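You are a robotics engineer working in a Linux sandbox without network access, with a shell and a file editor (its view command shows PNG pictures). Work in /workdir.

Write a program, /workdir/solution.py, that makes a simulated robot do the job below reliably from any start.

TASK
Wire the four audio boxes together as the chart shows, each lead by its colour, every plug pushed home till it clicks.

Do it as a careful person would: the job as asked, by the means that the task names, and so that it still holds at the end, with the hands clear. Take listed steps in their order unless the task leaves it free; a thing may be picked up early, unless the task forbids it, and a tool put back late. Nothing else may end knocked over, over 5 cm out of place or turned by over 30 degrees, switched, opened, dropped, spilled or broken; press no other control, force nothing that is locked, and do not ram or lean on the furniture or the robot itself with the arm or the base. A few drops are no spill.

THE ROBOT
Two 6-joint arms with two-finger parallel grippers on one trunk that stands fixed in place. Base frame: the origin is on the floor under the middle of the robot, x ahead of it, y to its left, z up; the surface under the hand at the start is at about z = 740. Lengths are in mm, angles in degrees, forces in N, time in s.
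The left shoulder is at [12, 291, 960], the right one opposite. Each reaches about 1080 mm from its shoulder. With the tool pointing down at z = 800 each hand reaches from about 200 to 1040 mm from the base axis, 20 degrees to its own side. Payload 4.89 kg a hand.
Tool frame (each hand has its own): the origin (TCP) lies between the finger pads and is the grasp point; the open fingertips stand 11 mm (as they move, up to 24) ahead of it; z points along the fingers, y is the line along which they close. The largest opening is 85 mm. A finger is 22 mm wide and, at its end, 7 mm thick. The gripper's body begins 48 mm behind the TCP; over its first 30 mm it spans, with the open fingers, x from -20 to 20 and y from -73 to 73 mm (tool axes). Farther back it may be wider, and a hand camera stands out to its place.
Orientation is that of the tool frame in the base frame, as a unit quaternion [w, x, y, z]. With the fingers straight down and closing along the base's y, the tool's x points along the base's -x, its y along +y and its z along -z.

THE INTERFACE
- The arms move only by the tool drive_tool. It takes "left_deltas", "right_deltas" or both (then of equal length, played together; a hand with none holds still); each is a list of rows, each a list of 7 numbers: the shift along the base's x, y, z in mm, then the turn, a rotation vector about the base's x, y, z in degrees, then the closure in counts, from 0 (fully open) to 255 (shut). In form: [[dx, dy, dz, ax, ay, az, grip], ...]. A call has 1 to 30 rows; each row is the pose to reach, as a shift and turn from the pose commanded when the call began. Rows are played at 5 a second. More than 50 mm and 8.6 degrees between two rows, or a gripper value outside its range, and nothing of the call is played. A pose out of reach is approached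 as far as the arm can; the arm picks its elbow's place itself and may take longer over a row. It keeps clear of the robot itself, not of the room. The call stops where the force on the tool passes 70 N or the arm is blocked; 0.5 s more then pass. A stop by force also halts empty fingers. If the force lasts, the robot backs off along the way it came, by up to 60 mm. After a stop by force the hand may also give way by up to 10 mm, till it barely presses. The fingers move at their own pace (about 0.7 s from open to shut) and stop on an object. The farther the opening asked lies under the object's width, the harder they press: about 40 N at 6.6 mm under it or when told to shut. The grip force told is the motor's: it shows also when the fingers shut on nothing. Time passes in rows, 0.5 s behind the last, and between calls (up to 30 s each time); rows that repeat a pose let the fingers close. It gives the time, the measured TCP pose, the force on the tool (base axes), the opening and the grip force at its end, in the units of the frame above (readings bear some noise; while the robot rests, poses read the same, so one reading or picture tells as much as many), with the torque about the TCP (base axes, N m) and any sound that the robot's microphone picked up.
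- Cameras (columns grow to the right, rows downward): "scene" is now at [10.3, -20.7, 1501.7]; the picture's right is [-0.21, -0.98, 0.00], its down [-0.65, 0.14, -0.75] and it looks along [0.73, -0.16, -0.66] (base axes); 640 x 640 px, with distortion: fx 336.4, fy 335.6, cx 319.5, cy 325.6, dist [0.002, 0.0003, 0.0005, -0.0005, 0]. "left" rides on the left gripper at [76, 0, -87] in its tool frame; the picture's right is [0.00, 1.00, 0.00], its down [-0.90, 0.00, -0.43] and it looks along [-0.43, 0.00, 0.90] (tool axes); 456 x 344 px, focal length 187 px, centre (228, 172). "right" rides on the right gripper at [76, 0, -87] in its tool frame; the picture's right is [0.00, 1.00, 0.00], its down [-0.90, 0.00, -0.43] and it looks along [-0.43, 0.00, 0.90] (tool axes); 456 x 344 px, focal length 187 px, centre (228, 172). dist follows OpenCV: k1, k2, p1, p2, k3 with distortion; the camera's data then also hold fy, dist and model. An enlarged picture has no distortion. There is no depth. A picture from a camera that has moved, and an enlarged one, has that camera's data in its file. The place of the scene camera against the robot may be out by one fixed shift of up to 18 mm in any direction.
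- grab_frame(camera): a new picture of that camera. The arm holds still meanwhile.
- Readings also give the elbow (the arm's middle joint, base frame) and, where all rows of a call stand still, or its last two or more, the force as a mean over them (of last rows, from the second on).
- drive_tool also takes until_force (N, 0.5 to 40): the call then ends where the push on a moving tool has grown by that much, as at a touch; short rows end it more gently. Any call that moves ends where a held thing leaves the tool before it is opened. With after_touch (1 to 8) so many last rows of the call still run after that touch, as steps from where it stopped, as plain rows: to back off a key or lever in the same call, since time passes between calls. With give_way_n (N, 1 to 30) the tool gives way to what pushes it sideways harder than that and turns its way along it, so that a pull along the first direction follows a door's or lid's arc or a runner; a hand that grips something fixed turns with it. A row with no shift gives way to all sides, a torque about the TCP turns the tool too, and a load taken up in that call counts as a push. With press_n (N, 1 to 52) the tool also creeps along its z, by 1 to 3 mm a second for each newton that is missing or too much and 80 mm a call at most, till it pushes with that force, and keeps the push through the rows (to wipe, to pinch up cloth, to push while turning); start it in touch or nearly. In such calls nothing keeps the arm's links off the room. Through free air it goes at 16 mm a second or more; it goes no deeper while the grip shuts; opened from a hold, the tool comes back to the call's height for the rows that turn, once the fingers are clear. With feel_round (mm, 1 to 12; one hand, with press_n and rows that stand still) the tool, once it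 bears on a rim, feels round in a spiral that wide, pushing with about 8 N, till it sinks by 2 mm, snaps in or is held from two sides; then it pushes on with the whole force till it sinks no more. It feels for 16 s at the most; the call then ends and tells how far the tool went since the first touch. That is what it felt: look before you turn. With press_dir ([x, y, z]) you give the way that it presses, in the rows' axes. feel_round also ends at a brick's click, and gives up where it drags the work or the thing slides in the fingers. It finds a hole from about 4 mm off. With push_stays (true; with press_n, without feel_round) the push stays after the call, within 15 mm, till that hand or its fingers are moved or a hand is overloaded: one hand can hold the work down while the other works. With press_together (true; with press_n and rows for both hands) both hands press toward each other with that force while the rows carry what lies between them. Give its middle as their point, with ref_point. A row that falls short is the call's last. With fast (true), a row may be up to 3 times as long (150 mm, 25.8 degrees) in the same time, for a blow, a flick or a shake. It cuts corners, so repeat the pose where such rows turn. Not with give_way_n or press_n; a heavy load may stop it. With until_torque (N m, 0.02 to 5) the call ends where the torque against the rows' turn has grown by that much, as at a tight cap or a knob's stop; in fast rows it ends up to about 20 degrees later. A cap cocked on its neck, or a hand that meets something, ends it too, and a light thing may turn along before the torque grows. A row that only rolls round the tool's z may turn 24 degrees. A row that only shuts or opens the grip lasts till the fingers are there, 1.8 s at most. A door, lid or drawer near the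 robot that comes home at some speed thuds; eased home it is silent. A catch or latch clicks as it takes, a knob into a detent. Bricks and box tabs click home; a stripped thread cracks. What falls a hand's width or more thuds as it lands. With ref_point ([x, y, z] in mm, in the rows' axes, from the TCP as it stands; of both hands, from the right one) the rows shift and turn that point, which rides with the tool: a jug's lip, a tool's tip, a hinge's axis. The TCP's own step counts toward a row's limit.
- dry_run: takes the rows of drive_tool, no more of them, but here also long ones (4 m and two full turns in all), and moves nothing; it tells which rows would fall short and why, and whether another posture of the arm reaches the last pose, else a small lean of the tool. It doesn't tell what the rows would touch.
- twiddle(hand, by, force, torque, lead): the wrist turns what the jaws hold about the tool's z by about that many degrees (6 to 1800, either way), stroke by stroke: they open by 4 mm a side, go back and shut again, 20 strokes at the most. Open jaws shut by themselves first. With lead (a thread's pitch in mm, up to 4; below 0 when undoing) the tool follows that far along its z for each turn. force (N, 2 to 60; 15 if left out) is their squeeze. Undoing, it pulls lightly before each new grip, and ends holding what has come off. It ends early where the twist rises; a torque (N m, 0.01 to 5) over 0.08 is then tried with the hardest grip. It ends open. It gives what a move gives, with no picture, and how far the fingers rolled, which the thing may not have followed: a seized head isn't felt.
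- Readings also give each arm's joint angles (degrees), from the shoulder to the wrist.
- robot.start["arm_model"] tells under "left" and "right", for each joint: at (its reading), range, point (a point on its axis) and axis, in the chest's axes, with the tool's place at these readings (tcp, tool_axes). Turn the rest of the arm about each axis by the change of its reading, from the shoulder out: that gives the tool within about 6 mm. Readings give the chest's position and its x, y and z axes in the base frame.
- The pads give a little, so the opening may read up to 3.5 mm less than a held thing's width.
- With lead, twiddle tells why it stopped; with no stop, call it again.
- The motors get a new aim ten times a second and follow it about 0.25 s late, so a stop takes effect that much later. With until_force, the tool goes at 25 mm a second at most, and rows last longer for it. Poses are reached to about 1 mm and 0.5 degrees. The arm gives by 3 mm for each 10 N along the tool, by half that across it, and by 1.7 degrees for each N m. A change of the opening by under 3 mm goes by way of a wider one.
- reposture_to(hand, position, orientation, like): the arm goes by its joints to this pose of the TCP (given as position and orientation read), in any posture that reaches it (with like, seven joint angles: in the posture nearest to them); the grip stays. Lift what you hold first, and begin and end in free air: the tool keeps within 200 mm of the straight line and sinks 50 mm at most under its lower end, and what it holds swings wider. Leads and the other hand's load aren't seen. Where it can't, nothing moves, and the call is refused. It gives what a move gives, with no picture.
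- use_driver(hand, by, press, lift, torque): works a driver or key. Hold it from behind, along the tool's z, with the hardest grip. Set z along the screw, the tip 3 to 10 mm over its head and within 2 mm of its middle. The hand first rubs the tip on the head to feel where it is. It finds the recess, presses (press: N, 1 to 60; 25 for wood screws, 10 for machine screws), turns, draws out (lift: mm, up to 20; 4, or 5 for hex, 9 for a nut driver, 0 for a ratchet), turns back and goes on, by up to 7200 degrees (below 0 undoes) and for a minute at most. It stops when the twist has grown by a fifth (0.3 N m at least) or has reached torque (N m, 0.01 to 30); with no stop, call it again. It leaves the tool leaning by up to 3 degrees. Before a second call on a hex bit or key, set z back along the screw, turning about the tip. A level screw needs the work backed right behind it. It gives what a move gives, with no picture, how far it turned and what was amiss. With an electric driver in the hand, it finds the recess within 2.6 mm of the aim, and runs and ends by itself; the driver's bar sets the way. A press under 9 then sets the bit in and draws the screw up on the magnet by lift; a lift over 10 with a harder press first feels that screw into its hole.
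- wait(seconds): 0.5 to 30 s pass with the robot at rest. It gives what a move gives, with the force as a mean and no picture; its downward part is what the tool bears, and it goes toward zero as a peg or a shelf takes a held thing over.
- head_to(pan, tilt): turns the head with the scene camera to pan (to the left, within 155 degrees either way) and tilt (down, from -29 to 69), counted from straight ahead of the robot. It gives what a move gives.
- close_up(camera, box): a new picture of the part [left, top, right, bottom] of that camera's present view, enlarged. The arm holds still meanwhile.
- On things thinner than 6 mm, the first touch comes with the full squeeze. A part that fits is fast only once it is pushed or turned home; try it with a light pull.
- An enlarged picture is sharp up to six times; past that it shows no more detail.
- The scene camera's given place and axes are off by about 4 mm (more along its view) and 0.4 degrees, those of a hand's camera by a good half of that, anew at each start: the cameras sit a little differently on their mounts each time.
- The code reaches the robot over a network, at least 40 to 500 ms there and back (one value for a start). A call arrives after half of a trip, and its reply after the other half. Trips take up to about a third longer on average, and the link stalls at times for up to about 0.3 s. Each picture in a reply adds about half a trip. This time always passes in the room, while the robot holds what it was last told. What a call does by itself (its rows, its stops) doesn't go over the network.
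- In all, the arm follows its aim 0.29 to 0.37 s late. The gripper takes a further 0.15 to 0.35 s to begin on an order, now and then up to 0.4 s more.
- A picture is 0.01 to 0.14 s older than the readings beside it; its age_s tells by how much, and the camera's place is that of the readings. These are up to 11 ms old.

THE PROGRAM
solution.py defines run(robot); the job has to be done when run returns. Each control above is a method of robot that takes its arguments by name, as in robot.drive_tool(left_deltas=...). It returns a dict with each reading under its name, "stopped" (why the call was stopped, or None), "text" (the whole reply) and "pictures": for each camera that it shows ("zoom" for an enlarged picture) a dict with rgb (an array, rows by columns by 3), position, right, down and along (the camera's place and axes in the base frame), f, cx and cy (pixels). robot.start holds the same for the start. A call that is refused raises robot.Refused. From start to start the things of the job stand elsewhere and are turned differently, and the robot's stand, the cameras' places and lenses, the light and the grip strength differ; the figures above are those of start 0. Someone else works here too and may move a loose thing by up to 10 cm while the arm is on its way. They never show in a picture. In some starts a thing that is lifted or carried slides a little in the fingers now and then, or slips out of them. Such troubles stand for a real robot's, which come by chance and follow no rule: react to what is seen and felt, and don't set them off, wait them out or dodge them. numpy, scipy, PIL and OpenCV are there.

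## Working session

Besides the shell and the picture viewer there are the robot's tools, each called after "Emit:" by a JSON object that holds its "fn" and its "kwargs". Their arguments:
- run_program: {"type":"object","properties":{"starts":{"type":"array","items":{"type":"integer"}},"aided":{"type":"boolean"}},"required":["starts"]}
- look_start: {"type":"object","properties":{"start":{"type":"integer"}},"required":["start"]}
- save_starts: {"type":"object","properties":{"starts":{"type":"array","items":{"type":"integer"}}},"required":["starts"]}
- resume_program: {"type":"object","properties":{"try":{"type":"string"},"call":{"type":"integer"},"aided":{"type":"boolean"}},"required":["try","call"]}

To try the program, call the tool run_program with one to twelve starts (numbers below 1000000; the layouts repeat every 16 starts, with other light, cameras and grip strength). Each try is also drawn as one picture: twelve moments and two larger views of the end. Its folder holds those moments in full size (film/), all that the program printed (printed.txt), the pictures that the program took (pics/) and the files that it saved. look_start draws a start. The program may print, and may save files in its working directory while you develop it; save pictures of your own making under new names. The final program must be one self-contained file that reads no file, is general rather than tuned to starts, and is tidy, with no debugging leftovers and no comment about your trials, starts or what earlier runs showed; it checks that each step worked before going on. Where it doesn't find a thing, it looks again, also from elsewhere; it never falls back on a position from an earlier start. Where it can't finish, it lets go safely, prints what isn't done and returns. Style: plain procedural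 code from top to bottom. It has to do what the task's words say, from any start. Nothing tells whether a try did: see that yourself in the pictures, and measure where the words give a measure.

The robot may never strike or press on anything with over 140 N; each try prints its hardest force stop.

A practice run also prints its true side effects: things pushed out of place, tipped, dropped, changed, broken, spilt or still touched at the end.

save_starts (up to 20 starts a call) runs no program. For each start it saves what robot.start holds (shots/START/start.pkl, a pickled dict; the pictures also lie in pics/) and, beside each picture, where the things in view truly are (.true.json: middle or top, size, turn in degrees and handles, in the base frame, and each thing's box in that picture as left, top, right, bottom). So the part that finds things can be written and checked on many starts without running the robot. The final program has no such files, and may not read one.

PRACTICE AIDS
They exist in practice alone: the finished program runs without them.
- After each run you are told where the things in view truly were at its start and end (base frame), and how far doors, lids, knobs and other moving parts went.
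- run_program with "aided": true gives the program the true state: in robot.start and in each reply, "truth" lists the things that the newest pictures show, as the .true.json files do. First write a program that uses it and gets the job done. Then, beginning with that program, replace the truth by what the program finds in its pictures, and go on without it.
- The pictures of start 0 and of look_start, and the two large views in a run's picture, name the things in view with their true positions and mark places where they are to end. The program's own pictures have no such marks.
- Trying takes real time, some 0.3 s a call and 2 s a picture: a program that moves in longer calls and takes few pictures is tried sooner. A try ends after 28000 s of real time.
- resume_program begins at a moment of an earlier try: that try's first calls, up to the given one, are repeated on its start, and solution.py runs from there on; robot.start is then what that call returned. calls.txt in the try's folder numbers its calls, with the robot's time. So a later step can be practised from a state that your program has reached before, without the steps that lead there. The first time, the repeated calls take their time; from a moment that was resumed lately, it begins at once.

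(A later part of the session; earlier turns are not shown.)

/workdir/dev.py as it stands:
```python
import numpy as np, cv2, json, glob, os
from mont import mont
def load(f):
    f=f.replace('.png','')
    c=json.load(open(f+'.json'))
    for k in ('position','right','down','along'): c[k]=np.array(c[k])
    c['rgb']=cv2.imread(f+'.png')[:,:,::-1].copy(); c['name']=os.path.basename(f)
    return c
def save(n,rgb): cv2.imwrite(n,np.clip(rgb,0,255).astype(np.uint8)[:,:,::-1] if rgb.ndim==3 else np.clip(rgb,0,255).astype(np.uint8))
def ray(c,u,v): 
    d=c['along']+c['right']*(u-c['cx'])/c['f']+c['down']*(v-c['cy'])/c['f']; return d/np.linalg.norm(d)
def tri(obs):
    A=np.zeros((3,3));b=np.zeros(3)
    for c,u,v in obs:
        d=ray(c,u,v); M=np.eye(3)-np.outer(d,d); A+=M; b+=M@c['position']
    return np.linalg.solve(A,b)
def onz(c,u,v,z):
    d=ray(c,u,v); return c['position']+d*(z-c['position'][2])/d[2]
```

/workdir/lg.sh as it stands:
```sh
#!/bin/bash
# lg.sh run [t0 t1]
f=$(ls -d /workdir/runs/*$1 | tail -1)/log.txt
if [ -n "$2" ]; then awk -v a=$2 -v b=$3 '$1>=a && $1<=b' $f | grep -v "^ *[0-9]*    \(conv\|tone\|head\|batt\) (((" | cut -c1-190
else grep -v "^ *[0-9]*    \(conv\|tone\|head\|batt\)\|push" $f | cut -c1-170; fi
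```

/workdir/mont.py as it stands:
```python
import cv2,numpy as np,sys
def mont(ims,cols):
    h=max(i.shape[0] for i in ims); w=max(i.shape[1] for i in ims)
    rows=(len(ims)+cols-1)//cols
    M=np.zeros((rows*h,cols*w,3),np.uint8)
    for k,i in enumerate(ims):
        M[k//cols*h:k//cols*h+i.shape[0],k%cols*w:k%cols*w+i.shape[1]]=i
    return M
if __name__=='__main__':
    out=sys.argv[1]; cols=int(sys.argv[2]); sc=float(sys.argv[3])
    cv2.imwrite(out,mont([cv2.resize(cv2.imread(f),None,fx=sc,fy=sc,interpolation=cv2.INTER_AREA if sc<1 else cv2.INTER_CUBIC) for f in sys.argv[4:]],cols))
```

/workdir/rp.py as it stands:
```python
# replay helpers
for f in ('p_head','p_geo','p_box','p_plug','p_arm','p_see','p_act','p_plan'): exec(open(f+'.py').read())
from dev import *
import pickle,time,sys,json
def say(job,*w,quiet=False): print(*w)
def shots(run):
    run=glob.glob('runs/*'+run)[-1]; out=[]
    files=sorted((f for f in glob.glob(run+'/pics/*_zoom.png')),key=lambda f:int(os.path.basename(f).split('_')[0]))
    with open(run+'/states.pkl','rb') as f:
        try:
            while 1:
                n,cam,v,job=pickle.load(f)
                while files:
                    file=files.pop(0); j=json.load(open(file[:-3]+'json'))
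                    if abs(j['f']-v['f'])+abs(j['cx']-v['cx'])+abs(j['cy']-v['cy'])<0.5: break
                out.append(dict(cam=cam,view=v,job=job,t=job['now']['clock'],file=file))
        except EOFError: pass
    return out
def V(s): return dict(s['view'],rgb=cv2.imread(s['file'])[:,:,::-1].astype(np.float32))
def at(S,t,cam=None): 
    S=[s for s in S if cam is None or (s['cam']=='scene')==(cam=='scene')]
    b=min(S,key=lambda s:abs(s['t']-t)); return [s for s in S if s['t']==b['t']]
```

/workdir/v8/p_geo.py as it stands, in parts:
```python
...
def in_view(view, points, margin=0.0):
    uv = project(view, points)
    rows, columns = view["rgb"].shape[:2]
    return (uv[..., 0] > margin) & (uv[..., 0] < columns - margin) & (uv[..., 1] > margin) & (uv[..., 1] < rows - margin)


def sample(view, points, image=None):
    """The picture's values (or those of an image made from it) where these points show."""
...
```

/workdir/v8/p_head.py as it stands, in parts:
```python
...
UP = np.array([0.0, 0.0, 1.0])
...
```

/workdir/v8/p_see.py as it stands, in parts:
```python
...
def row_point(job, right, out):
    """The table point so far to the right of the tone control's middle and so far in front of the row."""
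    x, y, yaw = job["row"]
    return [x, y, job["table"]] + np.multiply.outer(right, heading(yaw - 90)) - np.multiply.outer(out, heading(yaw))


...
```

Emit:
{"fn": "run_program", "kwargs": {"starts": [113,120,121,122,123,124,125,127,128,129,131,133]}}

```text
start 113: the program ran to its end; ended at 1490 s after 766 calls; force stops 0; side effects: none; picture: runs/032_start113/film.png
truly, at the start (base frame, mm): white signal lead middle [690.0, -83.0, 744.0]; white jack plug middle [797.0, -72.0, 746.0], turned -95.0 degrees; white jack plug middle [792.0, -116.0, 746.0], turned -98.0 degrees; red signal lead middle [821.0, 75.0, 743.0]; red jack plug middle [911.0, 14.0, 746.0], turned -136.0 degrees; red jack plug middle [879.0, -16.0, 746.0], turned -136.0 degrees; white signal lead middle [569.0, -120.0, 744.0]; white jack plug middle [646.0, -191.0, 746.0], turned -144.0 degrees; white jack plug middle [618.0, -216.0, 746.0], turned -144.0 degrees; red signal lead middle [653.0, -58.0, 745.0]; red jack plug middle [729.0, -137.0, 747.0], turned -144.0 degrees; red jack plug middle [690.0, -157.0, 747.0], turned -149.0 degrees; yellow power lead middle [441.0, -316.0, 742.0]; yellow power plug middle [546.0, -366.0, 746.0], turned -126.0 degrees; yellow power plug middle [520.0, -402.0, 746.0], turned -126.0 degrees; yellow power lead middle [583.0, -191.0, 742.0]
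truly, at the end (base frame, mm): white signal lead middle [811.0, -57.0, 761.0]; white jack plug middle [933.0, -74.0, 766.0], turned -135.0 degrees; white jack plug middle [848.0, -159.0, 766.0], turned 45.0 degrees; red signal lead middle [794.0, -69.0, 757.0]; red jack plug middle [908.0, -99.0, 766.0], turned -135.0 degrees; red jack plug middle [823.0, -184.0, 766.0], turned -135.0 degrees; white signal lead middle [675.0, -204.0, 755.0]; white jack plug middle [797.0, -210.0, 766.0], turned -135.0 degrees; white jack plug middle [688.0, -319.0, 766.0], turned -135.0 degrees; red signal lead middle [650.0, -220.0, 756.0]; red jack plug middle [662.0, -345.0, 766.0], turned 45.0 degrees; red jack plug middle [772.0, -235.0, 766.0], turned 46.0 degrees; yellow power lead middle [509.0, -327.0, 752.0]; yellow power plug middle [629.0, -363.0, 766.0], turned -135.0 degrees; yellow power plug middle [543.0, -449.0, 766.0], turned -135.0 degrees; yellow power lead middle [587.0, -270.0, 753.0]
All twelve plugs have clicked and are seen home.

start 120: the program ran to its end; ended at 1129 s after 517 calls; force stops 0; side effects: none; picture: runs/032_start120/film.png
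truly, at the start (base frame, mm): white signal lead middle [745.0, 28.0, 743.0]; white jack plug middle [834.0, -32.0, 746.0], turned -135.0 degrees; white jack plug middle [803.0, -63.0, 746.0], turned -135.0 degrees; red signal lead middle [800.0, 124.0, 743.0]; red jack plug middle [882.0, 53.0, 746.0], turned -143.0 degrees; red jack plug middle [847.0, 26.0, 746.0], turned -143.0 degrees; white signal lead middle [584.0, -118.0, 744.0]; white jack plug middle [676.0, -175.0, 746.0], turned -134.0 degrees; white jack plug middle [643.0, -206.0, 746.0], turned -137.0 degrees; red signal lead middle [654.0, -37.0, 743.0]; red jack plug middle [749.0, -88.0, 746.0], turned -130.0 degrees; red jack plug middle [721.0, -122.0, 746.0], turned -130.0 degrees; yellow power lead middle [499.0, -284.0, 742.0]; yellow power plug middle [567.0, -378.0, 746.0], turned -155.0 degrees; yellow power plug middle [527.0, -397.0, 746.0], turned -155.0 degrees; yellow power lead middle [589.0, -159.0, 744.0]
truly, at the end (base frame, mm): white signal lead middle [848.0, 3.0, 753.0]; white jack plug middle [965.0, -29.0, 766.0], turned -134.0 degrees; white jack plug middle [868.0, -109.0, 766.0], turned -132.0 degrees; red signal lead middle [823.0, -22.0, 754.0]; red jack plug middle [941.0, -55.0, 766.0], turned -134.0 degrees; red jack plug middle [844.0, -136.0, 766.0], turned -133.0 degrees; white signal lead middle [702.0, -185.0, 771.0]; white jack plug middle [820.0, -162.0, 766.0], turned -132.0 degrees; white jack plug middle [722.0, -277.0, 766.0], turned -139.0 degrees; red signal lead middle [696.0, -187.0, 775.0]; red jack plug middle [795.0, -189.0, 766.0], turned -133.0 degrees; red jack plug middle [695.0, -301.0, 766.0], turned -139.0 degrees; yellow power lead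 middle [541.0, -288.0, 753.0]; yellow power plug middle [661.0, -317.0, 766.0], turned -138.0 degrees; yellow power plug middle [578.0, -414.0, 766.0], turned -135.0 degrees; yellow power lead middle [655.0, -240.0, 771.0]
All twelve plugs have clicked and are seen home.

start 121: the program ran to its end; ended at 795 s after 425 calls; force stops 0; side effects: none; picture: runs/032_start121/film.png
truly, at the start (base frame, mm): white signal lead middle [741.0, 74.0, 743.0]; white jack plug middle [816.0, -3.0, 746.0], turned -147.0 degrees; white jack plug middle [779.0, -26.0, 746.0], turned -147.0 degrees; red signal lead middle [815.0, 167.0, 743.0]; red jack plug middle [882.0, 83.0, 746.0], turned -153.0 degrees; red jack plug middle [843.0, 63.0, 746.0], turned -153.0 degrees; white signal lead middle [575.0, -22.0, 743.0]; white jack plug middle [642.0, -107.0, 746.0], turned -154.0 degrees; white jack plug middle [602.0, -126.0, 746.0], turned -154.0 degrees; red signal lead middle [639.0, 21.0, 743.0]; red jack plug middle [733.0, -32.0, 746.0], turned -131.0 degrees; red jack plug middle [703.0, -65.0, 746.0], turned -131.0 degrees; yellow power lead middle [375.0, -269.0, 742.0]; yellow power plug middle [492.0, -275.0, 746.0], turned -104.0 degrees; yellow power plug middle [481.0, -317.0, 746.0], turned -104.0 degrees; yellow power lead middle [523.0, -179.0, 742.0]
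truly, at the end (base frame, mm): white signal lead middle [815.0, 19.0, 754.0]; white jack plug middle [936.0, 1.0, 766.0], turned -136.0 degrees; white jack plug middle [848.0, -88.0, 766.0], turned -135.0 degrees; red signal lead middle [803.0, 9.0, 755.0]; red jack plug middle [910.0, -24.0, 766.0], turned -137.0 degrees; red jack plug middle [822.0, -114.0, 766.0], turned -135.0 degrees; white signal lead middle [671.0, -127.0, 757.0]; white jack plug middle [797.0, -139.0, 766.0], turned -135.0 degrees; white jack plug middle [687.0, -248.0, 766.0], turned -135.0 degrees; red signal lead middle [648.0, -150.0, 753.0]; red jack plug middle [771.0, -164.0, 766.0], turned -135.0 degrees; red jack plug middle [662.0, -274.0, 766.0], turned -135.0 degrees; yellow power lead middle [509.0, -255.0, 754.0]; yellow power plug middle [629.0, -292.0, 766.0], turned -135.0 degrees; yellow power plug middle [544.0, -377.0, 766.0], turned -135.0 degrees; yellow power lead middle [586.0, -199.0, 753.0]
All twelve plugs have clicked and are seen home.

start 122: the program ran to its end; ended at 860 s after 459 calls; force stops 0; side effects: none; picture: runs/032_start122/film.png
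truly, at the start (base frame, mm): white signal lead middle [765.0, -16.0, 743.0]; white jack plug middle [860.0, -66.0, 746.0], turned -130.0 degrees; white jack plug middle [831.0, -100.0, 746.0], turned -130.0 degrees; red signal lead middle [826.0, 19.0, 743.0]; red jack plug middle [931.0, -3.0, 746.0], turned -114.0 degrees; red jack plug middle [913.0, -44.0, 746.0], turned -114.0 degrees; white signal lead middle [637.0, -135.0, 743.0]; white jack plug middle [729.0, -190.0, 746.0], turned -133.0 degrees; white jack plug middle [699.0, -223.0, 746.0], turned -133.0 degrees; red signal lead middle [719.0, -127.0, 743.0]; red jack plug middle [822.0, -159.0, 746.0], turned -119.0 degrees; red jack plug middle [800.0, -198.0, 746.0], turned -119.0 degrees; yellow power lead middle [504.0, -245.0, 755.0]; yellow power plug middle [571.0, -339.0, 746.0], turned -156.0 degrees; yellow power plug middle [533.0, -353.0, 746.0], turned -157.0 degrees; yellow power lead middle [566.0, -204.0, 742.0]
truly, at the end (base frame, mm): white signal lead middle [893.0, -41.0, 754.0]; white jack plug middle [1008.0, -65.0, 766.0], turned -140.0 degrees; white jack plug middle [919.0, -159.0, 766.0], turned -135.0 degrees; red signal lead middle [886.0, -54.0, 755.0]; red jack plug middle [981.0, -88.0, 766.0], turned -140.0 degrees; red jack plug middle [893.0, -184.0, 766.0], turned -135.0 degrees; white signal lead middle [739.0, -186.0, 754.0]; white jack plug middle [868.0, -210.0, 766.0], turned -135.0 degrees; white jack plug middle [743.0, -303.0, 766.0], turned -134.0 degrees; red signal lead middle [732.0, -201.0, 755.0]; red jack plug middle [842.0, -235.0, 766.0], turned -135.0 degrees; red jack plug middle [718.0, -328.0, 766.0], turned -135.0 degrees; yellow power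 lead middle [572.0, -323.0, 757.0]; yellow power plug middle [686.0, -347.0, 766.0], turned 46.0 degrees; yellow power plug middle [604.0, -439.0, 766.0], turned 46.0 degrees; yellow power lead middle [652.0, -264.0, 755.0]
All twelve plugs have clicked and are seen home.

start 123: the program ran to its end; ended at 1431 s after 687 calls; force stops 0; side effects: none; picture: runs/032_start123/film.png
truly, at the start (base frame, mm): white signal lead middle [713.0, 38.0, 744.0]; white jack plug middle [806.0, -15.0, 746.0], turned -130.0 degrees; white jack plug middle [776.0, -49.0, 746.0], turned -132.0 degrees; red signal lead middle [767.0, 108.0, 743.0]; red jack plug middle [866.0, 66.0, 746.0], turned -125.0 degrees; red jack plug middle [840.0, 30.0, 746.0], turned -125.0 degrees; white signal lead middle [553.0, -39.0, 743.0]; white jack plug middle [642.0, -99.0, 746.0], turned -136.0 degrees; white jack plug middle [610.0, -130.0, 746.0], turned -136.0 degrees; red signal lead middle [677.0, 13.0, 744.0]; red jack plug middle [741.0, -72.0, 747.0], turned -154.0 degrees; red jack plug middle [700.0, -94.0, 746.0], turned -158.0 degrees; yellow power lead middle [420.0, -152.0, 744.0]; yellow power plug middle [488.0, -242.0, 746.0], turned -154.0 degrees; yellow power plug middle [453.0, -267.0, 746.0], turned -151.0 degrees; yellow power lead middle [437.0, -123.0, 744.0]
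truly, at the end (base frame, mm): white signal lead middle [803.0, -18.0, 762.0]; white jack plug middle [921.0, 16.0, 766.0], turned -132.0 degrees; white jack plug middle [847.0, -89.0, 766.0], turned -134.0 degrees; red signal lead middle [779.0, -10.0, 762.0]; red jack plug middle [897.0, -10.0, 766.0], turned -133.0 degrees; red jack plug middle [822.0, -114.0, 766.0], turned -135.0 degrees; white signal lead middle [671.0, -129.0, 753.0]; white jack plug middle [797.0, -139.0, 766.0], turned -135.0 degrees; white jack plug middle [688.0, -248.0, 766.0], turned -135.0 degrees; red signal lead middle [703.0, -143.0, 763.0]; red jack plug middle [772.0, -165.0, 766.0], turned -135.0 degrees; red jack plug middle [663.0, -273.0, 766.0], turned -136.0 degrees; yellow power lead middle [508.0, -256.0, 752.0]; yellow power plug middle [630.0, -292.0, 766.0], turned -135.0 degrees; yellow power plug middle [544.0, -377.0, 766.0], turned -135.0 degrees; yellow power lead middle [586.0, -199.0, 753.0]
All twelve plugs have clicked and are seen home.

start 124: the program ran to its end; ended at 962 s after 514 calls; force stops 0; side effects: none; picture: runs/032_start124/film.png
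truly, at the start (base frame, mm): white signal lead middle [761.0, -10.0, 743.0]; white jack plug middle [858.0, -56.0, 746.0], turned -127.0 degrees; white jack plug middle [832.0, -91.0, 746.0], turned -127.0 degrees; red signal lead middle [856.0, 86.0, 743.0]; red jack plug middle [940.0, 19.0, 746.0], turned -141.0 degrees; red jack plug middle [906.0, -9.0, 746.0], turned -140.0 degrees; white signal lead middle [650.0, -123.0, 743.0]; white jack plug middle [729.0, -196.0, 746.0], turned -145.0 degrees; white jack plug middle [693.0, -221.0, 746.0], turned -145.0 degrees; red signal lead middle [707.0, -83.0, 743.0]; red jack plug middle [794.0, -146.0, 746.0], turned -138.0 degrees; red jack plug middle [761.0, -176.0, 746.0], turned -138.0 degrees; yellow power lead middle [446.0, -306.0, 743.0]; yellow power plug middle [562.0, -315.0, 746.0], turned -104.0 degrees; yellow power plug middle [551.0, -357.0, 746.0], turned -105.0 degrees; yellow power lead middle [546.0, -294.0, 742.0]
truly, at the end (base frame, mm): white signal lead middle [887.0, -42.0, 755.0]; white jack plug middle [1004.0, -74.0, 766.0], turned -135.0 degrees; white jack plug middle [916.0, -150.0, 766.0], turned -137.0 degrees; red signal lead middle [879.0, -53.0, 754.0]; red jack plug middle [979.0, -99.0, 766.0], turned -135.0 degrees; red jack plug middle [889.0, -174.0, 766.0], turned -138.0 degrees; white signal lead middle [743.0, -191.0, 753.0]; white jack plug middle [862.0, -198.0, 766.0], turned -137.0 degrees; white jack plug middle [759.0, -319.0, 766.0], turned -135.0 degrees; red signal lead middle [716.0, -216.0, 754.0]; red jack plug middle [836.0, -223.0, 766.0], turned -137.0 degrees; red jack plug middle [733.0, -344.0, 766.0], turned -135.0 degrees; yellow power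 lead middle [577.0, -326.0, 754.0]; yellow power plug middle [700.0, -363.0, 766.0], turned -135.0 degrees; yellow power plug middle [610.0, -448.0, 767.0], turned -136.0 degrees; yellow power lead middle [652.0, -265.0, 753.0]
All twelve plugs have clicked and are seen home.

start 125: the program ran to its end; ended at 1131 s after 603 calls; force stops 0; side effects: none; picture: runs/032_start125/film.png
truly, at the start (base frame, mm): white signal lead middle [705.0, 20.0, 743.0]; white jack plug middle [789.0, -46.0, 746.0], turned -140.0 degrees; white jack plug middle [755.0, -74.0, 746.0], turned -140.0 degrees; red signal lead middle [716.0, 127.0, 743.0]; red jack plug middle [805.0, 66.0, 746.0], turned -136.0 degrees; red jack plug middle [774.0, 36.0, 746.0], turned -136.0 degrees; white signal lead middle [496.0, -164.0, 743.0]; white jack plug middle [603.0, -179.0, 746.0], turned -110.0 degrees; white jack plug middle [588.0, -221.0, 746.0], turned -110.0 degrees; red signal lead middle [591.0, -47.0, 743.0]; red jack plug middle [679.0, -109.0, 746.0], turned -137.0 degrees; red jack plug middle [647.0, -139.0, 746.0], turned -137.0 degrees; yellow power lead middle [453.0, -263.0, 743.0]; yellow power plug middle [491.0, -372.0, 746.0], turned -170.0 degrees; yellow power plug middle [448.0, -380.0, 746.0], turned -171.0 degrees; yellow power lead middle [399.0, -223.0, 745.0]
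truly, at the end (base frame, mm): white signal lead middle [777.0, -5.0, 755.0]; white jack plug middle [898.0, -38.0, 766.0], turned -135.0 degrees; white jack plug middle [804.0, -108.0, 766.0], turned -136.0 degrees; red signal lead middle [766.0, -17.0, 754.0]; red jack plug middle [872.0, -64.0, 766.0], turned -135.0 degrees; red jack plug middle [778.0, -133.0, 766.0], turned -136.0 degrees; white signal lead middle [630.0, -152.0, 753.0]; white jack plug middle [753.0, -158.0, 766.0], turned -136.0 degrees; white jack plug middle [653.0, -273.0, 766.0], turned -137.0 degrees; red signal lead middle [608.0, -170.0, 755.0]; red jack plug middle [727.0, -183.0, 766.0], turned -136.0 degrees; red jack plug middle [627.0, -297.0, 766.0], turned -137.0 degrees; yellow power lead middle [472.0, -286.0, 753.0]; yellow power plug middle [593.0, -314.0, 766.0], turned -138.0 degrees; yellow power plug middle [508.0, -413.0, 766.0], turned -135.0 degrees; yellow power lead middle [546.0, -231.0, 752.0]
All twelve plugs have clicked and are seen home.

start 127: the program ran to its end; ended at 961 s after 474 calls; force stops 0; side effects: none; picture: runs/032_start127/film.png
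truly, at the start (base frame, mm): white signal lead middle [735.0, -113.0, 743.0]; white jack plug middle [840.0, -135.0, 746.0], turned -113.0 degrees; white jack plug middle [821.0, -175.0, 746.0], turned -117.0 degrees; red signal lead middle [840.0, -32.0, 743.0]; red jack plug middle [943.0, -64.0, 746.0], turned -119.0 degrees; red jack plug middle [921.0, -103.0, 746.0], turned -119.0 degrees; white signal lead middle [601.0, -224.0, 745.0]; white jack plug middle [697.0, -253.0, 748.0], turned 80.0 degrees; white jack plug middle [679.0, -295.0, 746.0], turned 43.0 degrees; red signal lead middle [651.0, -199.0, 747.0]; red jack plug middle [755.0, -211.0, 747.0], turned 88.0 degrees; red jack plug middle [741.0, -247.0, 747.0], turned 57.0 degrees; yellow power lead middle [446.0, -374.0, 742.0]; yellow power plug middle [559.0, -402.0, 746.0], turned -115.0 degrees; yellow power plug middle [540.0, -442.0, 746.0], turned -115.0 degrees; yellow power lead middle [516.0, -295.0, 742.0]
truly, at the end (base frame, mm): white signal lead middle [884.0, -115.0, 754.0]; white jack plug middle [1004.0, -144.0, 766.0], turned -135.0 degrees; white jack plug middle [915.0, -219.0, 766.0], turned -138.0 degrees; red signal lead middle [871.0, -126.0, 755.0]; red jack plug middle [979.0, -169.0, 766.0], turned -135.0 degrees; red jack plug middle [888.0, -243.0, 766.0], turned -138.0 degrees; white signal lead middle [751.0, -272.0, 760.0]; white jack plug middle [861.0, -267.0, 766.0], turned 42.0 degrees; white jack plug middle [759.0, -389.0, 766.0], turned 45.0 degrees; red signal lead middle [724.0, -295.0, 766.0]; red jack plug middle [835.0, -291.0, 766.0], turned 42.0 degrees; red jack plug middle [733.0, -414.0, 766.0], turned 45.0 degrees; yellow power lead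 middle [579.0, -397.0, 753.0]; yellow power plug middle [700.0, -432.0, 766.0], turned -135.0 degrees; yellow power plug middle [614.0, -519.0, 766.0], turned -135.0 degrees; yellow power lead middle [653.0, -336.0, 753.0]
All twelve plugs have clicked and are seen home.

start 128: the program ran to its end; ended at 935 s after 474 calls; force stops 0; side effects: none; picture: runs/032_start128/film.png
truly, at the start (base frame, mm): white signal lead middle [778.0, -10.0, 743.0]; white jack plug middle [856.0, -83.0, 746.0], turned -145.0 degrees; white jack plug middle [820.0, -108.0, 746.0], turned -145.0 degrees; red signal lead middle [775.0, 75.0, 743.0]; red jack plug middle [869.0, 23.0, 746.0], turned -131.0 degrees; red jack plug middle [841.0, -10.0, 746.0], turned -131.0 degrees; white signal lead middle [595.0, -138.0, 744.0]; white jack plug middle [697.0, -184.0, 746.0], turned -124.0 degrees; white jack plug middle [664.0, -214.0, 746.0], turned -123.0 degrees; red signal lead middle [694.0, -87.0, 743.0]; red jack plug middle [780.0, -153.0, 746.0], turned -139.0 degrees; red jack plug middle [746.0, -182.0, 746.0], turned -139.0 degrees; yellow power lead middle [481.0, -248.0, 742.0]; yellow power plug middle [544.0, -346.0, 746.0], turned -158.0 degrees; yellow power plug middle [504.0, -362.0, 746.0], turned -158.0 degrees; yellow power lead middle [506.0, -111.0, 742.0]
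truly, at the end (base frame, mm): white signal lead middle [849.0, -9.0, 755.0]; white jack plug middle [966.0, -28.0, 766.0], turned -132.0 degrees; white jack plug middle [883.0, -124.0, 766.0], turned -135.0 degrees; red signal lead middle [827.0, -32.0, 754.0]; red jack plug middle [941.0, -55.0, 766.0], turned -132.0 degrees; red jack plug middle [858.0, -149.0, 766.0], turned -135.0 degrees; white signal lead middle [707.0, -163.0, 753.0]; white jack plug middle [832.0, -175.0, 766.0], turned -135.0 degrees; white jack plug middle [724.0, -283.0, 766.0], turned -135.0 degrees; red signal lead middle [684.0, -184.0, 754.0]; red jack plug middle [807.0, -200.0, 766.0], turned -135.0 degrees; red jack plug middle [698.0, -308.0, 766.0], turned -135.0 degrees; yellow power lead middle [546.0, -276.0, 753.0]; yellow power plug middle [665.0, -327.0, 766.0], turned -135.0 degrees; yellow power plug middle [567.0, -399.0, 766.0], turned -141.0 degrees; yellow power lead middle [619.0, -227.0, 750.0]
All twelve plugs have clicked and are seen home.

start 129: the program ran to its end; ended at 897 s after 478 calls; force stops 0; side effects: none; picture: runs/032_start129/film.png
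truly, at the start (base frame, mm): white signal lead middle [690.0, -83.0, 744.0]; white jack plug middle [797.0, -72.0, 746.0], turned -95.0 degrees; white jack plug middle [792.0, -116.0, 746.0], turned -98.0 degrees; red signal lead middle [821.0, 75.0, 743.0]; red jack plug middle [911.0, 14.0, 746.0], turned -136.0 degrees; red jack plug middle [879.0, -16.0, 746.0], turned -136.0 degrees; white signal lead middle [569.0, -120.0, 744.0]; white jack plug middle [646.0, -191.0, 746.0], turned -144.0 degrees; white jack plug middle [618.0, -216.0, 746.0], turned -144.0 degrees; red signal lead middle [653.0, -58.0, 745.0]; red jack plug middle [729.0, -137.0, 747.0], turned -144.0 degrees; red jack plug middle [690.0, -157.0, 747.0], turned -149.0 degrees; yellow power lead middle [441.0, -316.0, 742.0]; yellow power plug middle [546.0, -366.0, 746.0], turned -126.0 degrees; yellow power plug middle [520.0, -402.0, 746.0], turned -126.0 degrees; yellow power lead middle [583.0, -191.0, 742.0]
truly, at the end (base frame, mm): white signal lead middle [805.0, -103.0, 765.0]; white jack plug middle [933.0, -74.0, 766.0], turned -135.0 degrees; white jack plug middle [797.0, -210.0, 766.0], turned -135.0 degrees; red signal lead middle [796.0, -70.0, 750.0]; red jack plug middle [908.0, -99.0, 766.0], turned -135.0 degrees; red jack plug middle [822.0, -185.0, 766.0], turned -135.0 degrees; white signal lead middle [708.0, -183.0, 766.0]; white jack plug middle [848.0, -159.0, 766.0], turned -135.0 degrees; white jack plug middle [688.0, -319.0, 766.0], turned -135.0 degrees; red signal lead middle [703.0, -221.0, 769.0]; red jack plug middle [771.0, -236.0, 766.0], turned -135.0 degrees; red jack plug middle [663.0, -344.0, 766.0], turned -136.0 degrees; yellow power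 lead middle [509.0, -326.0, 752.0]; yellow power plug middle [630.0, -363.0, 766.0], turned -135.0 degrees; yellow power plug middle [544.0, -449.0, 766.0], turned -135.0 degrees; yellow power lead middle [586.0, -271.0, 753.0]
All twelve plugs have clicked and are seen home.

start 131: the program ran to its end; ended at 944 s after 459 calls; force stops 0; side effects: none; picture: runs/032_start131/film.png
truly, at the start (base frame, mm): white signal lead middle [760.0, -34.0, 743.0]; white jack plug middle [844.0, -100.0, 746.0], turned -140.0 degrees; white jack plug middle [810.0, -128.0, 746.0], turned -140.0 degrees; red signal lead middle [838.0, 42.0, 743.0]; red jack plug middle [906.0, -41.0, 746.0], turned -152.0 degrees; red jack plug middle [867.0, -62.0, 746.0], turned -152.0 degrees; white signal lead middle [619.0, -208.0, 744.0]; white jack plug middle [707.0, -277.0, 746.0], turned -139.0 degrees; white jack plug middle [666.0, -298.0, 747.0], turned -138.0 degrees; red signal lead middle [718.0, -116.0, 743.0]; red jack plug middle [773.0, -209.0, 746.0], turned -161.0 degrees; red jack plug middle [731.0, -223.0, 746.0], turned -161.0 degrees; yellow power lead middle [485.0, -367.0, 742.0]; yellow power plug middle [563.0, -453.0, 746.0], turned -149.0 degrees; yellow power plug middle [525.0, -476.0, 746.0], turned -149.0 degrees; yellow power lead middle [554.0, -214.0, 744.0]
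truly, at the end (base frame, mm): white signal lead middle [837.0, -75.0, 754.0]; white jack plug middle [959.0, -91.0, 766.0], turned -132.0 degrees; white jack plug middle [873.0, -182.0, 766.0], turned -135.0 degrees; red signal lead middle [826.0, -86.0, 755.0]; red jack plug middle [935.0, -117.0, 766.0], turned -133.0 degrees; red jack plug middle [848.0, -207.0, 766.0], turned -136.0 degrees; white signal lead middle [709.0, -244.0, 759.0]; white jack plug middle [822.0, -233.0, 766.0], turned -134.0 degrees; white jack plug middle [723.0, -354.0, 766.0], turned -135.0 degrees; red signal lead middle [691.0, -244.0, 762.0]; red jack plug middle [796.0, -258.0, 766.0], turned -135.0 degrees; red jack plug middle [698.0, -380.0, 766.0], turned -136.0 degrees; yellow power lead middle [544.0, -362.0, 753.0]; yellow power plug middle [665.0, -398.0, 766.0], turned -135.0 degrees; yellow power plug middle [579.0, -484.0, 766.0], turned -135.0 degrees; yellow power lead middle [619.0, -304.0, 759.0]
All twelve plugs have clicked and are seen home.

start 133: the program ran to its end; ended at 1387 s after 671 calls; force stops 0; side effects: none; picture: runs/032_start133/film.png
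truly, at the start (base frame, mm): white signal lead middle [752.0, 42.0, 743.0]; white jack plug middle [842.0, -14.0, 747.0], turned -134.0 degrees; white jack plug middle [814.0, -48.0, 746.0], turned -132.0 degrees; red signal lead middle [795.0, 44.0, 744.0]; red jack plug middle [902.0, 55.0, 746.0], turned -96.0 degrees; red jack plug middle [898.0, 10.0, 746.0], turned -96.0 degrees; white signal lead middle [631.0, -96.0, 743.0]; white jack plug middle [701.0, -177.0, 746.0], turned -151.0 degrees; white jack plug middle [662.0, -199.0, 746.0], turned -151.0 degrees; red signal lead middle [689.0, -30.0, 743.0]; red jack plug middle [762.0, -109.0, 746.0], turned -149.0 degrees; red jack plug middle [724.0, -132.0, 746.0], turned -149.0 degrees; yellow power lead middle [434.0, -313.0, 742.0]; yellow power plug middle [550.0, -324.0, 746.0], turned -106.0 degrees; yellow power plug middle [538.0, -366.0, 746.0], turned -106.0 degrees; yellow power lead middle [565.0, -226.0, 742.0]
truly, at the end (base frame, mm): white signal lead middle [860.0, -27.0, 758.0]; white jack plug middle [963.0, -22.0, 766.0], turned 42.0 degrees; white jack plug middle [883.0, -123.0, 766.0], turned 45.0 degrees; red signal lead middle [837.0, -21.0, 754.0]; red jack plug middle [936.0, -46.0, 766.0], turned -139.0 degrees; red jack plug middle [857.0, -148.0, 766.0], turned -136.0 degrees; white signal lead middle [706.0, -163.0, 757.0]; white jack plug middle [832.0, -174.0, 766.0], turned -135.0 degrees; white jack plug middle [723.0, -283.0, 766.0], turned -135.0 degrees; red signal lead middle [695.0, -176.0, 755.0]; red jack plug middle [806.0, -199.0, 766.0], turned -135.0 degrees; red jack plug middle [698.0, -309.0, 766.0], turned -135.0 degrees; yellow power lead middle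 [544.0, -291.0, 753.0]; yellow power plug middle [665.0, -327.0, 766.0], turned -135.0 degrees; yellow power plug middle [579.0, -413.0, 766.0], turned -136.0 degrees; yellow power lead middle [620.0, -236.0, 753.0]
All twelve plugs have clicked and are seen home.
```

```bash
cd /workdir; for s in 113 120 121 122 123 124 125 127 128 129 131 133; do grep -h troubles runs/032_start$s/log.txt; done; ./lg.sh 032_start129 | grep -E "survey|ends|s,d,yaw|look|blocked|draw|order|spot| out " | cut -c1-150
```

```text
1489 troubles [0, 3, 0, 0, 0, 2, 5, 0, 0, 1, 0, 0]
1127 troubles [0, 0, 0, 1, 0, 1, 0, 0, 0, 0, 0, 0]
 794 troubles [0, 0, 0, 0, 0, 1, 0, 0, 0, 0, 0, 0]
 860 troubles [0, 0, 0, 0, 0, 1, 0, 0, 2, 0, 0, 0]
1430 troubles [1, 2, 0, 0, 0, 0, 3, 6, 0, 0, 0, 0]
 962 troubles [0, 0, 0, 0, 1, 3, 0, 0, 0, 0, 0, 0]
1131 troubles [0, 0, 0, 1, 1, 0, 1, 0, 0, 0, 1, 0]
 959 troubles [1, 0, 0, 0, 0, 0, 0, 1, 0, 0, 0, 0]
 933 troubles [0, 1, 0, 0, 0, 1, 0, 0, 0, 0, 0, 0]
 896 troubles [0, 0, 0, 0, 1, 2, 0, 0, 0, 1, 0, 0]
 943 troubles [0, 0, 0, 0, 0, 0, 1, 1, 0, 1, 0, 0]
1385 troubles [4, 0, 0, 0, 5, 1, 0, 0, 1, 0, 0, 0]
  48 survey 0 [('r', 2.0), ('r', 2.0), ('r', 2.0), ('w', 2.0), ('w', 2.0), ('w', 2.0), ('w', 2.0), ('r', 2.0), ('y', 1.9), ('y', 1.9), ('y', 1.9), ('y
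  48 order [5, 4, 3, 1, 0, 2] 6.5 [0. 0.]
  48 red s,d,yaw -194 92 1 -> ('tone control', 1) ['left', 29, 0, 747, 7]
  65   look [-0.4  4.1 -2. ] z 5.0 dyaw -2 tilt 3 sc 2.05 fit 0.9
 112 survey 1 [('r', 2.0), ('w', 2.0), ('w', 2.0), ('w', 2.0), ('r', 2.0), ('r', 2.0), ('y', 1.9), ('y', 1.9), ('y', 1.9), ('w', 1.9), ('y', 1.9)]
 112   ends [(49, 2.0), (3, 2.0), (50, 2.0), (3, 2.0), (42, 0.7), (45, 0.4)]
 112 red s,d,yaw -221 90 60 -> ('converter', 1) ['right', 29, 0, 755, 7]
 126   look [-3.   0.2 -0.8] z 6.2 dyaw 0 tilt 2 sc 2.05 fit 1.0
 170 survey 2 [('r', 2.0), ('w', 2.0), ('w', 2.0), ('w', 2.0), ('r', 2.0), ('y', 1.9), ('y', 1.9), ('y', 1.9), ('y', 1.9), ('w', 1.7)]
 170 order [5, 4, 3, 0, 2] 6.4 [0. 0.]
 170 red s,d,yaw -5 114 -9 -> ('tone control', 3) ['right', 22, 0, 612, 7]
 184   look [-0.   0.4 -1.5] z 5.5 dyaw 0 tilt 2 sc 2.01 fit 0.86
 227 survey 3 [('w', 2.0), ('w', 2.0), ('r', 2.0), ('w', 2.0), ('y', 1.9), ('w', 1.9), ('y', 1.9), ('y', 1.9), ('y', 1.9)]
 227   ends [(2, 2.0), (2, 2.0), (43, 0.7), (47, 0.3)]
 227 red s,d,yaw 98 67 -22 -> ('headphone amp', 1) ['right', 22, 0, 546, 7]
 235   look [-1.8  2.2 -0.9] z 6.1 dyaw 0 tilt 3 sc 2.02 fit 0.86
 280 survey 4 [('w', 2.0), ('w', 1.9), ('w', 1.9), ('y', 1.9), ('y', 1.9), ('y', 1.8), ('y', 1.7), ('w', 1.6)]
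 280 order [5, 0, 4, 2] 13.2 [0. 0.]
 280 yellow s,d,yaw 288 71 7 -> ('headphone amp', 2) ['right', 22, 0, 409, 7]
 293   look [ 0.2 -0.4 -1.2] z 4.8 dyaw 2 tilt 4 sc 2.03 fit 0.94
 333 survey 5 [('w', 2.0), ('w', 1.9), ('w', 1.9), ('y', 1.9), ('y', 1.8), ('y', 1.7), ('w', 1.6)]
 333   ends [(52, 1.9), (9, 1.8), (54, 1.7), (9, 1.8), (38, 0.5), (36, 0.6)]
 333 yellow s,d,yaw 330 63 -18 -> ('battery', 1) ['right', 22, 0, 337, 7]
 344   look [ 0.6 -0.9  0.4] z 6.4 dyaw -1 tilt 3 sc 2.05 fit 0.94
 382 survey 6 [('w', 2.0), ('w', 1.9), ('w', 1.9), ('y', 1.9), ('y', 1.7), ('w', 1.5)]
 382 order [0, 4, 2] 14.5 [5.  4.1]
 382 yellow s,d,yaw 175 58 -9 -> ('battery', 0) ['right', 35, 0, 443, 3]
 392   look [-1.2  1.  -0.5] z 5.5 dyaw 1 tilt 1 sc 1.75 fit 0.84
 392   blocked False 345 3
 405   draw cord 0 20 39 teth 0 to 203 83 short 0.6 w 2.7
 418 survey 6 [('w', 2.0), ('w', 1.9), ('w', 1.9), ('y', 1.8), ('y', 1.8), ('w', 1.5)]
 418 order [4, 0, 2] 13.7 [4.1 3.6]
 418 white s,d,yaw 122 117 -3 -> ('tone control', 2) ['right', 22, 0, 614, 7]
 427   look [ 1.9  0.3 -0.3] z 6.7 dyaw -5 tilt -2 sc 1.86 fit 0.66
 427   blocked False 94 58
 442   draw cord 0 112 86 teth 0 to 99 90 short 0.5 w 2.6
 456 survey 6 [('w', 2.0), ('w', 2.0), ('w', 1.9), ('w', 1.8), ('y', 1.8), ('y', 1.6)]
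 456 order [0, 4, 2] 15.8 [3.7 4.4]
 456 white s,d,yaw -39 116 87 -> ('converter', 0) ['right', 22, 20, 725, 5]
 468   look [-0.9  1.   0.2] z 7.2 dyaw 1 tilt 3 sc 1.94 fit 0.92
 521 survey 7 [('w', 2.0), ('w', 2.0), ('y', 1.8), ('y', 1.8), ('w', 1.4)]
 521   ends [(39, 2.0), (41, 0.0), (41, 0.0), (42, 0.0)]
 521 white s,d,yaw 117 100 -49 -> ('tone control', 0) ['right', 22, 0, 682, 7]
 531   look [-0.4  2.  -0. ] z 7.0 dyaw 0 tilt -2 sc 2.05 fit 0.82
 583 survey 8 [('w', 2.0), ('y', 1.8), ('y', 1.8), ('w', 1.7)]
 583 order [4, 2] 15.7 [7.2 6.1]
 583 yellow s,d,yaw 204 80 -7 -> ('battery', 0) ['right', 22, 0, 428, 7]
 594   look [-0.4 -0.1  0.7] z 6.7 dyaw 0 tilt 2 sc 2.04 fit 0.98
 636 survey 9 [('w', 2.0), ('y', 1.7), ('w', 1.7)]
 636   ends [(9, 1.7), (9, 1.7), (36, 0.7), (40, 0.4)]
 636 yellow s,d,yaw 112 55 7 -> ('tone control', 4) ['right', 22, 0, 548, 7]
 646   look [ 1.2  0.3 -0.3] z 5.7 dyaw -1 tilt 2 sc 1.81 fit 0.88
 686 survey 10 [('w', 1.8), ('w', 1.5)]
 686 order [2] 6.5 [5.9 5. ]
 686 white s,d,yaw 115 75 -69 -> ('headphone amp', 0) ['right', 22, 0, 629, 6]
 699   look [-0.2  0.8  1.1] z 8.1 dyaw 9 tilt -6 sc 1.78 fit 0.7
 699   blocked False 265 11
 717   draw cord 0 65 86 teth 0 to 165 87 short 0.3 w 3.2
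 731 survey 10 [('w', 2.0), ('w', 2.0)]
 731 order [2] 8.4 [6.5 9.5]
 731 white s,d,yaw -22 56 45 -> ('tone control', 2) ['right', 22, 0, 615, 5]
 741   look [0.6 0.6 0.4] z 7.4 dyaw 0 tilt 3 sc 2.04 fit 0.96
 788 survey 11 [('w', 2.0)]
 788   ends [(14, 2.0), (50, 0.4), (50, 0.4)]
 788 white s,d,yaw 159 139 -87 -> ('headphone amp', 0) ['right', 22, 0, 591, 7]
 800   look [-2.8  2.3  2.2] z 9.2 dyaw 6 tilt -7 sc 2.05 fit 1.0
 800   blocked False 52 65
 820   draw cord 0 28 50 teth 0 to 84 156 short 2.2 w 0.1
 835 survey 11 [('w', 2.0)]
 835   ends [(15, 2.0), (50, 0.4), (50, 0.5)]
 835 white s,d,yaw 140 142 -73 -> ('headphone amp', 0) ['right', 22, 0, 592, 7]
 847   look [-3.2  0.1  0.1] z 7.1 dyaw -6 tilt 2 sc 2.05 fit 0.78
```

```bash
cd /workdir && ls runs/032_start129 runs/032_start129/film | head -40; grep -l "truly" runs/032_start129/* 2>/dev/null
```

```text
runs/032_start129:
calls.txt
film
film.png
log.txt
pics
printed.txt
solution.py
states.pkl

runs/032_start129/film:
00_0s.png
01_32s.png
02_61s.png
03_109s.png
04_143s.png
05_214s.png
06_269s.png
07_380s.png
08_479s.png
09_656s.png
10_770s.png
11_897s.png
```

```bash
cd /workdir && cat > top.py <<'E'
# top.py RUN:t,t ... top-down survey pictures
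import sys,cv2,numpy as np,glob
from rp import *
from mont import mont
ims=[]
for arg in sys.argv[1:]:
    run,ts=arg.split(':'); S=shots(run); S=[s for s in S if s['cam']=='scene' and 'scene' in s['job']['mounts']]
    for t in map(int,ts.split(',')):
        L=at(S,t,'scene')[:4]
        job=dict(L[0]['job']); g=row_point(job,*np.meshgrid(np.arange(-300,440,1/1.2),np.arange(-40,250,1/1.2)))+4*UP
        im=np.zeros(g.shape,np.float32)
        for s in L:
            v=V(s); m=in_view(v,g,2); im[m]=sample(v,g[m])
        im=np.ascontiguousarray(im[:,:,::-1]).astype(np.uint8); cv2.putText(im,f"{run[-3:]} {L[0]['t']:.0f}",(4,340),0,.7,(255,0,255),2); ims.append(im)
cv2.imwrite('v/a.png',mont(ims,2))
E
python top.py 032_start129:456,521,583,686,788,896
```

```text
(no output)
```

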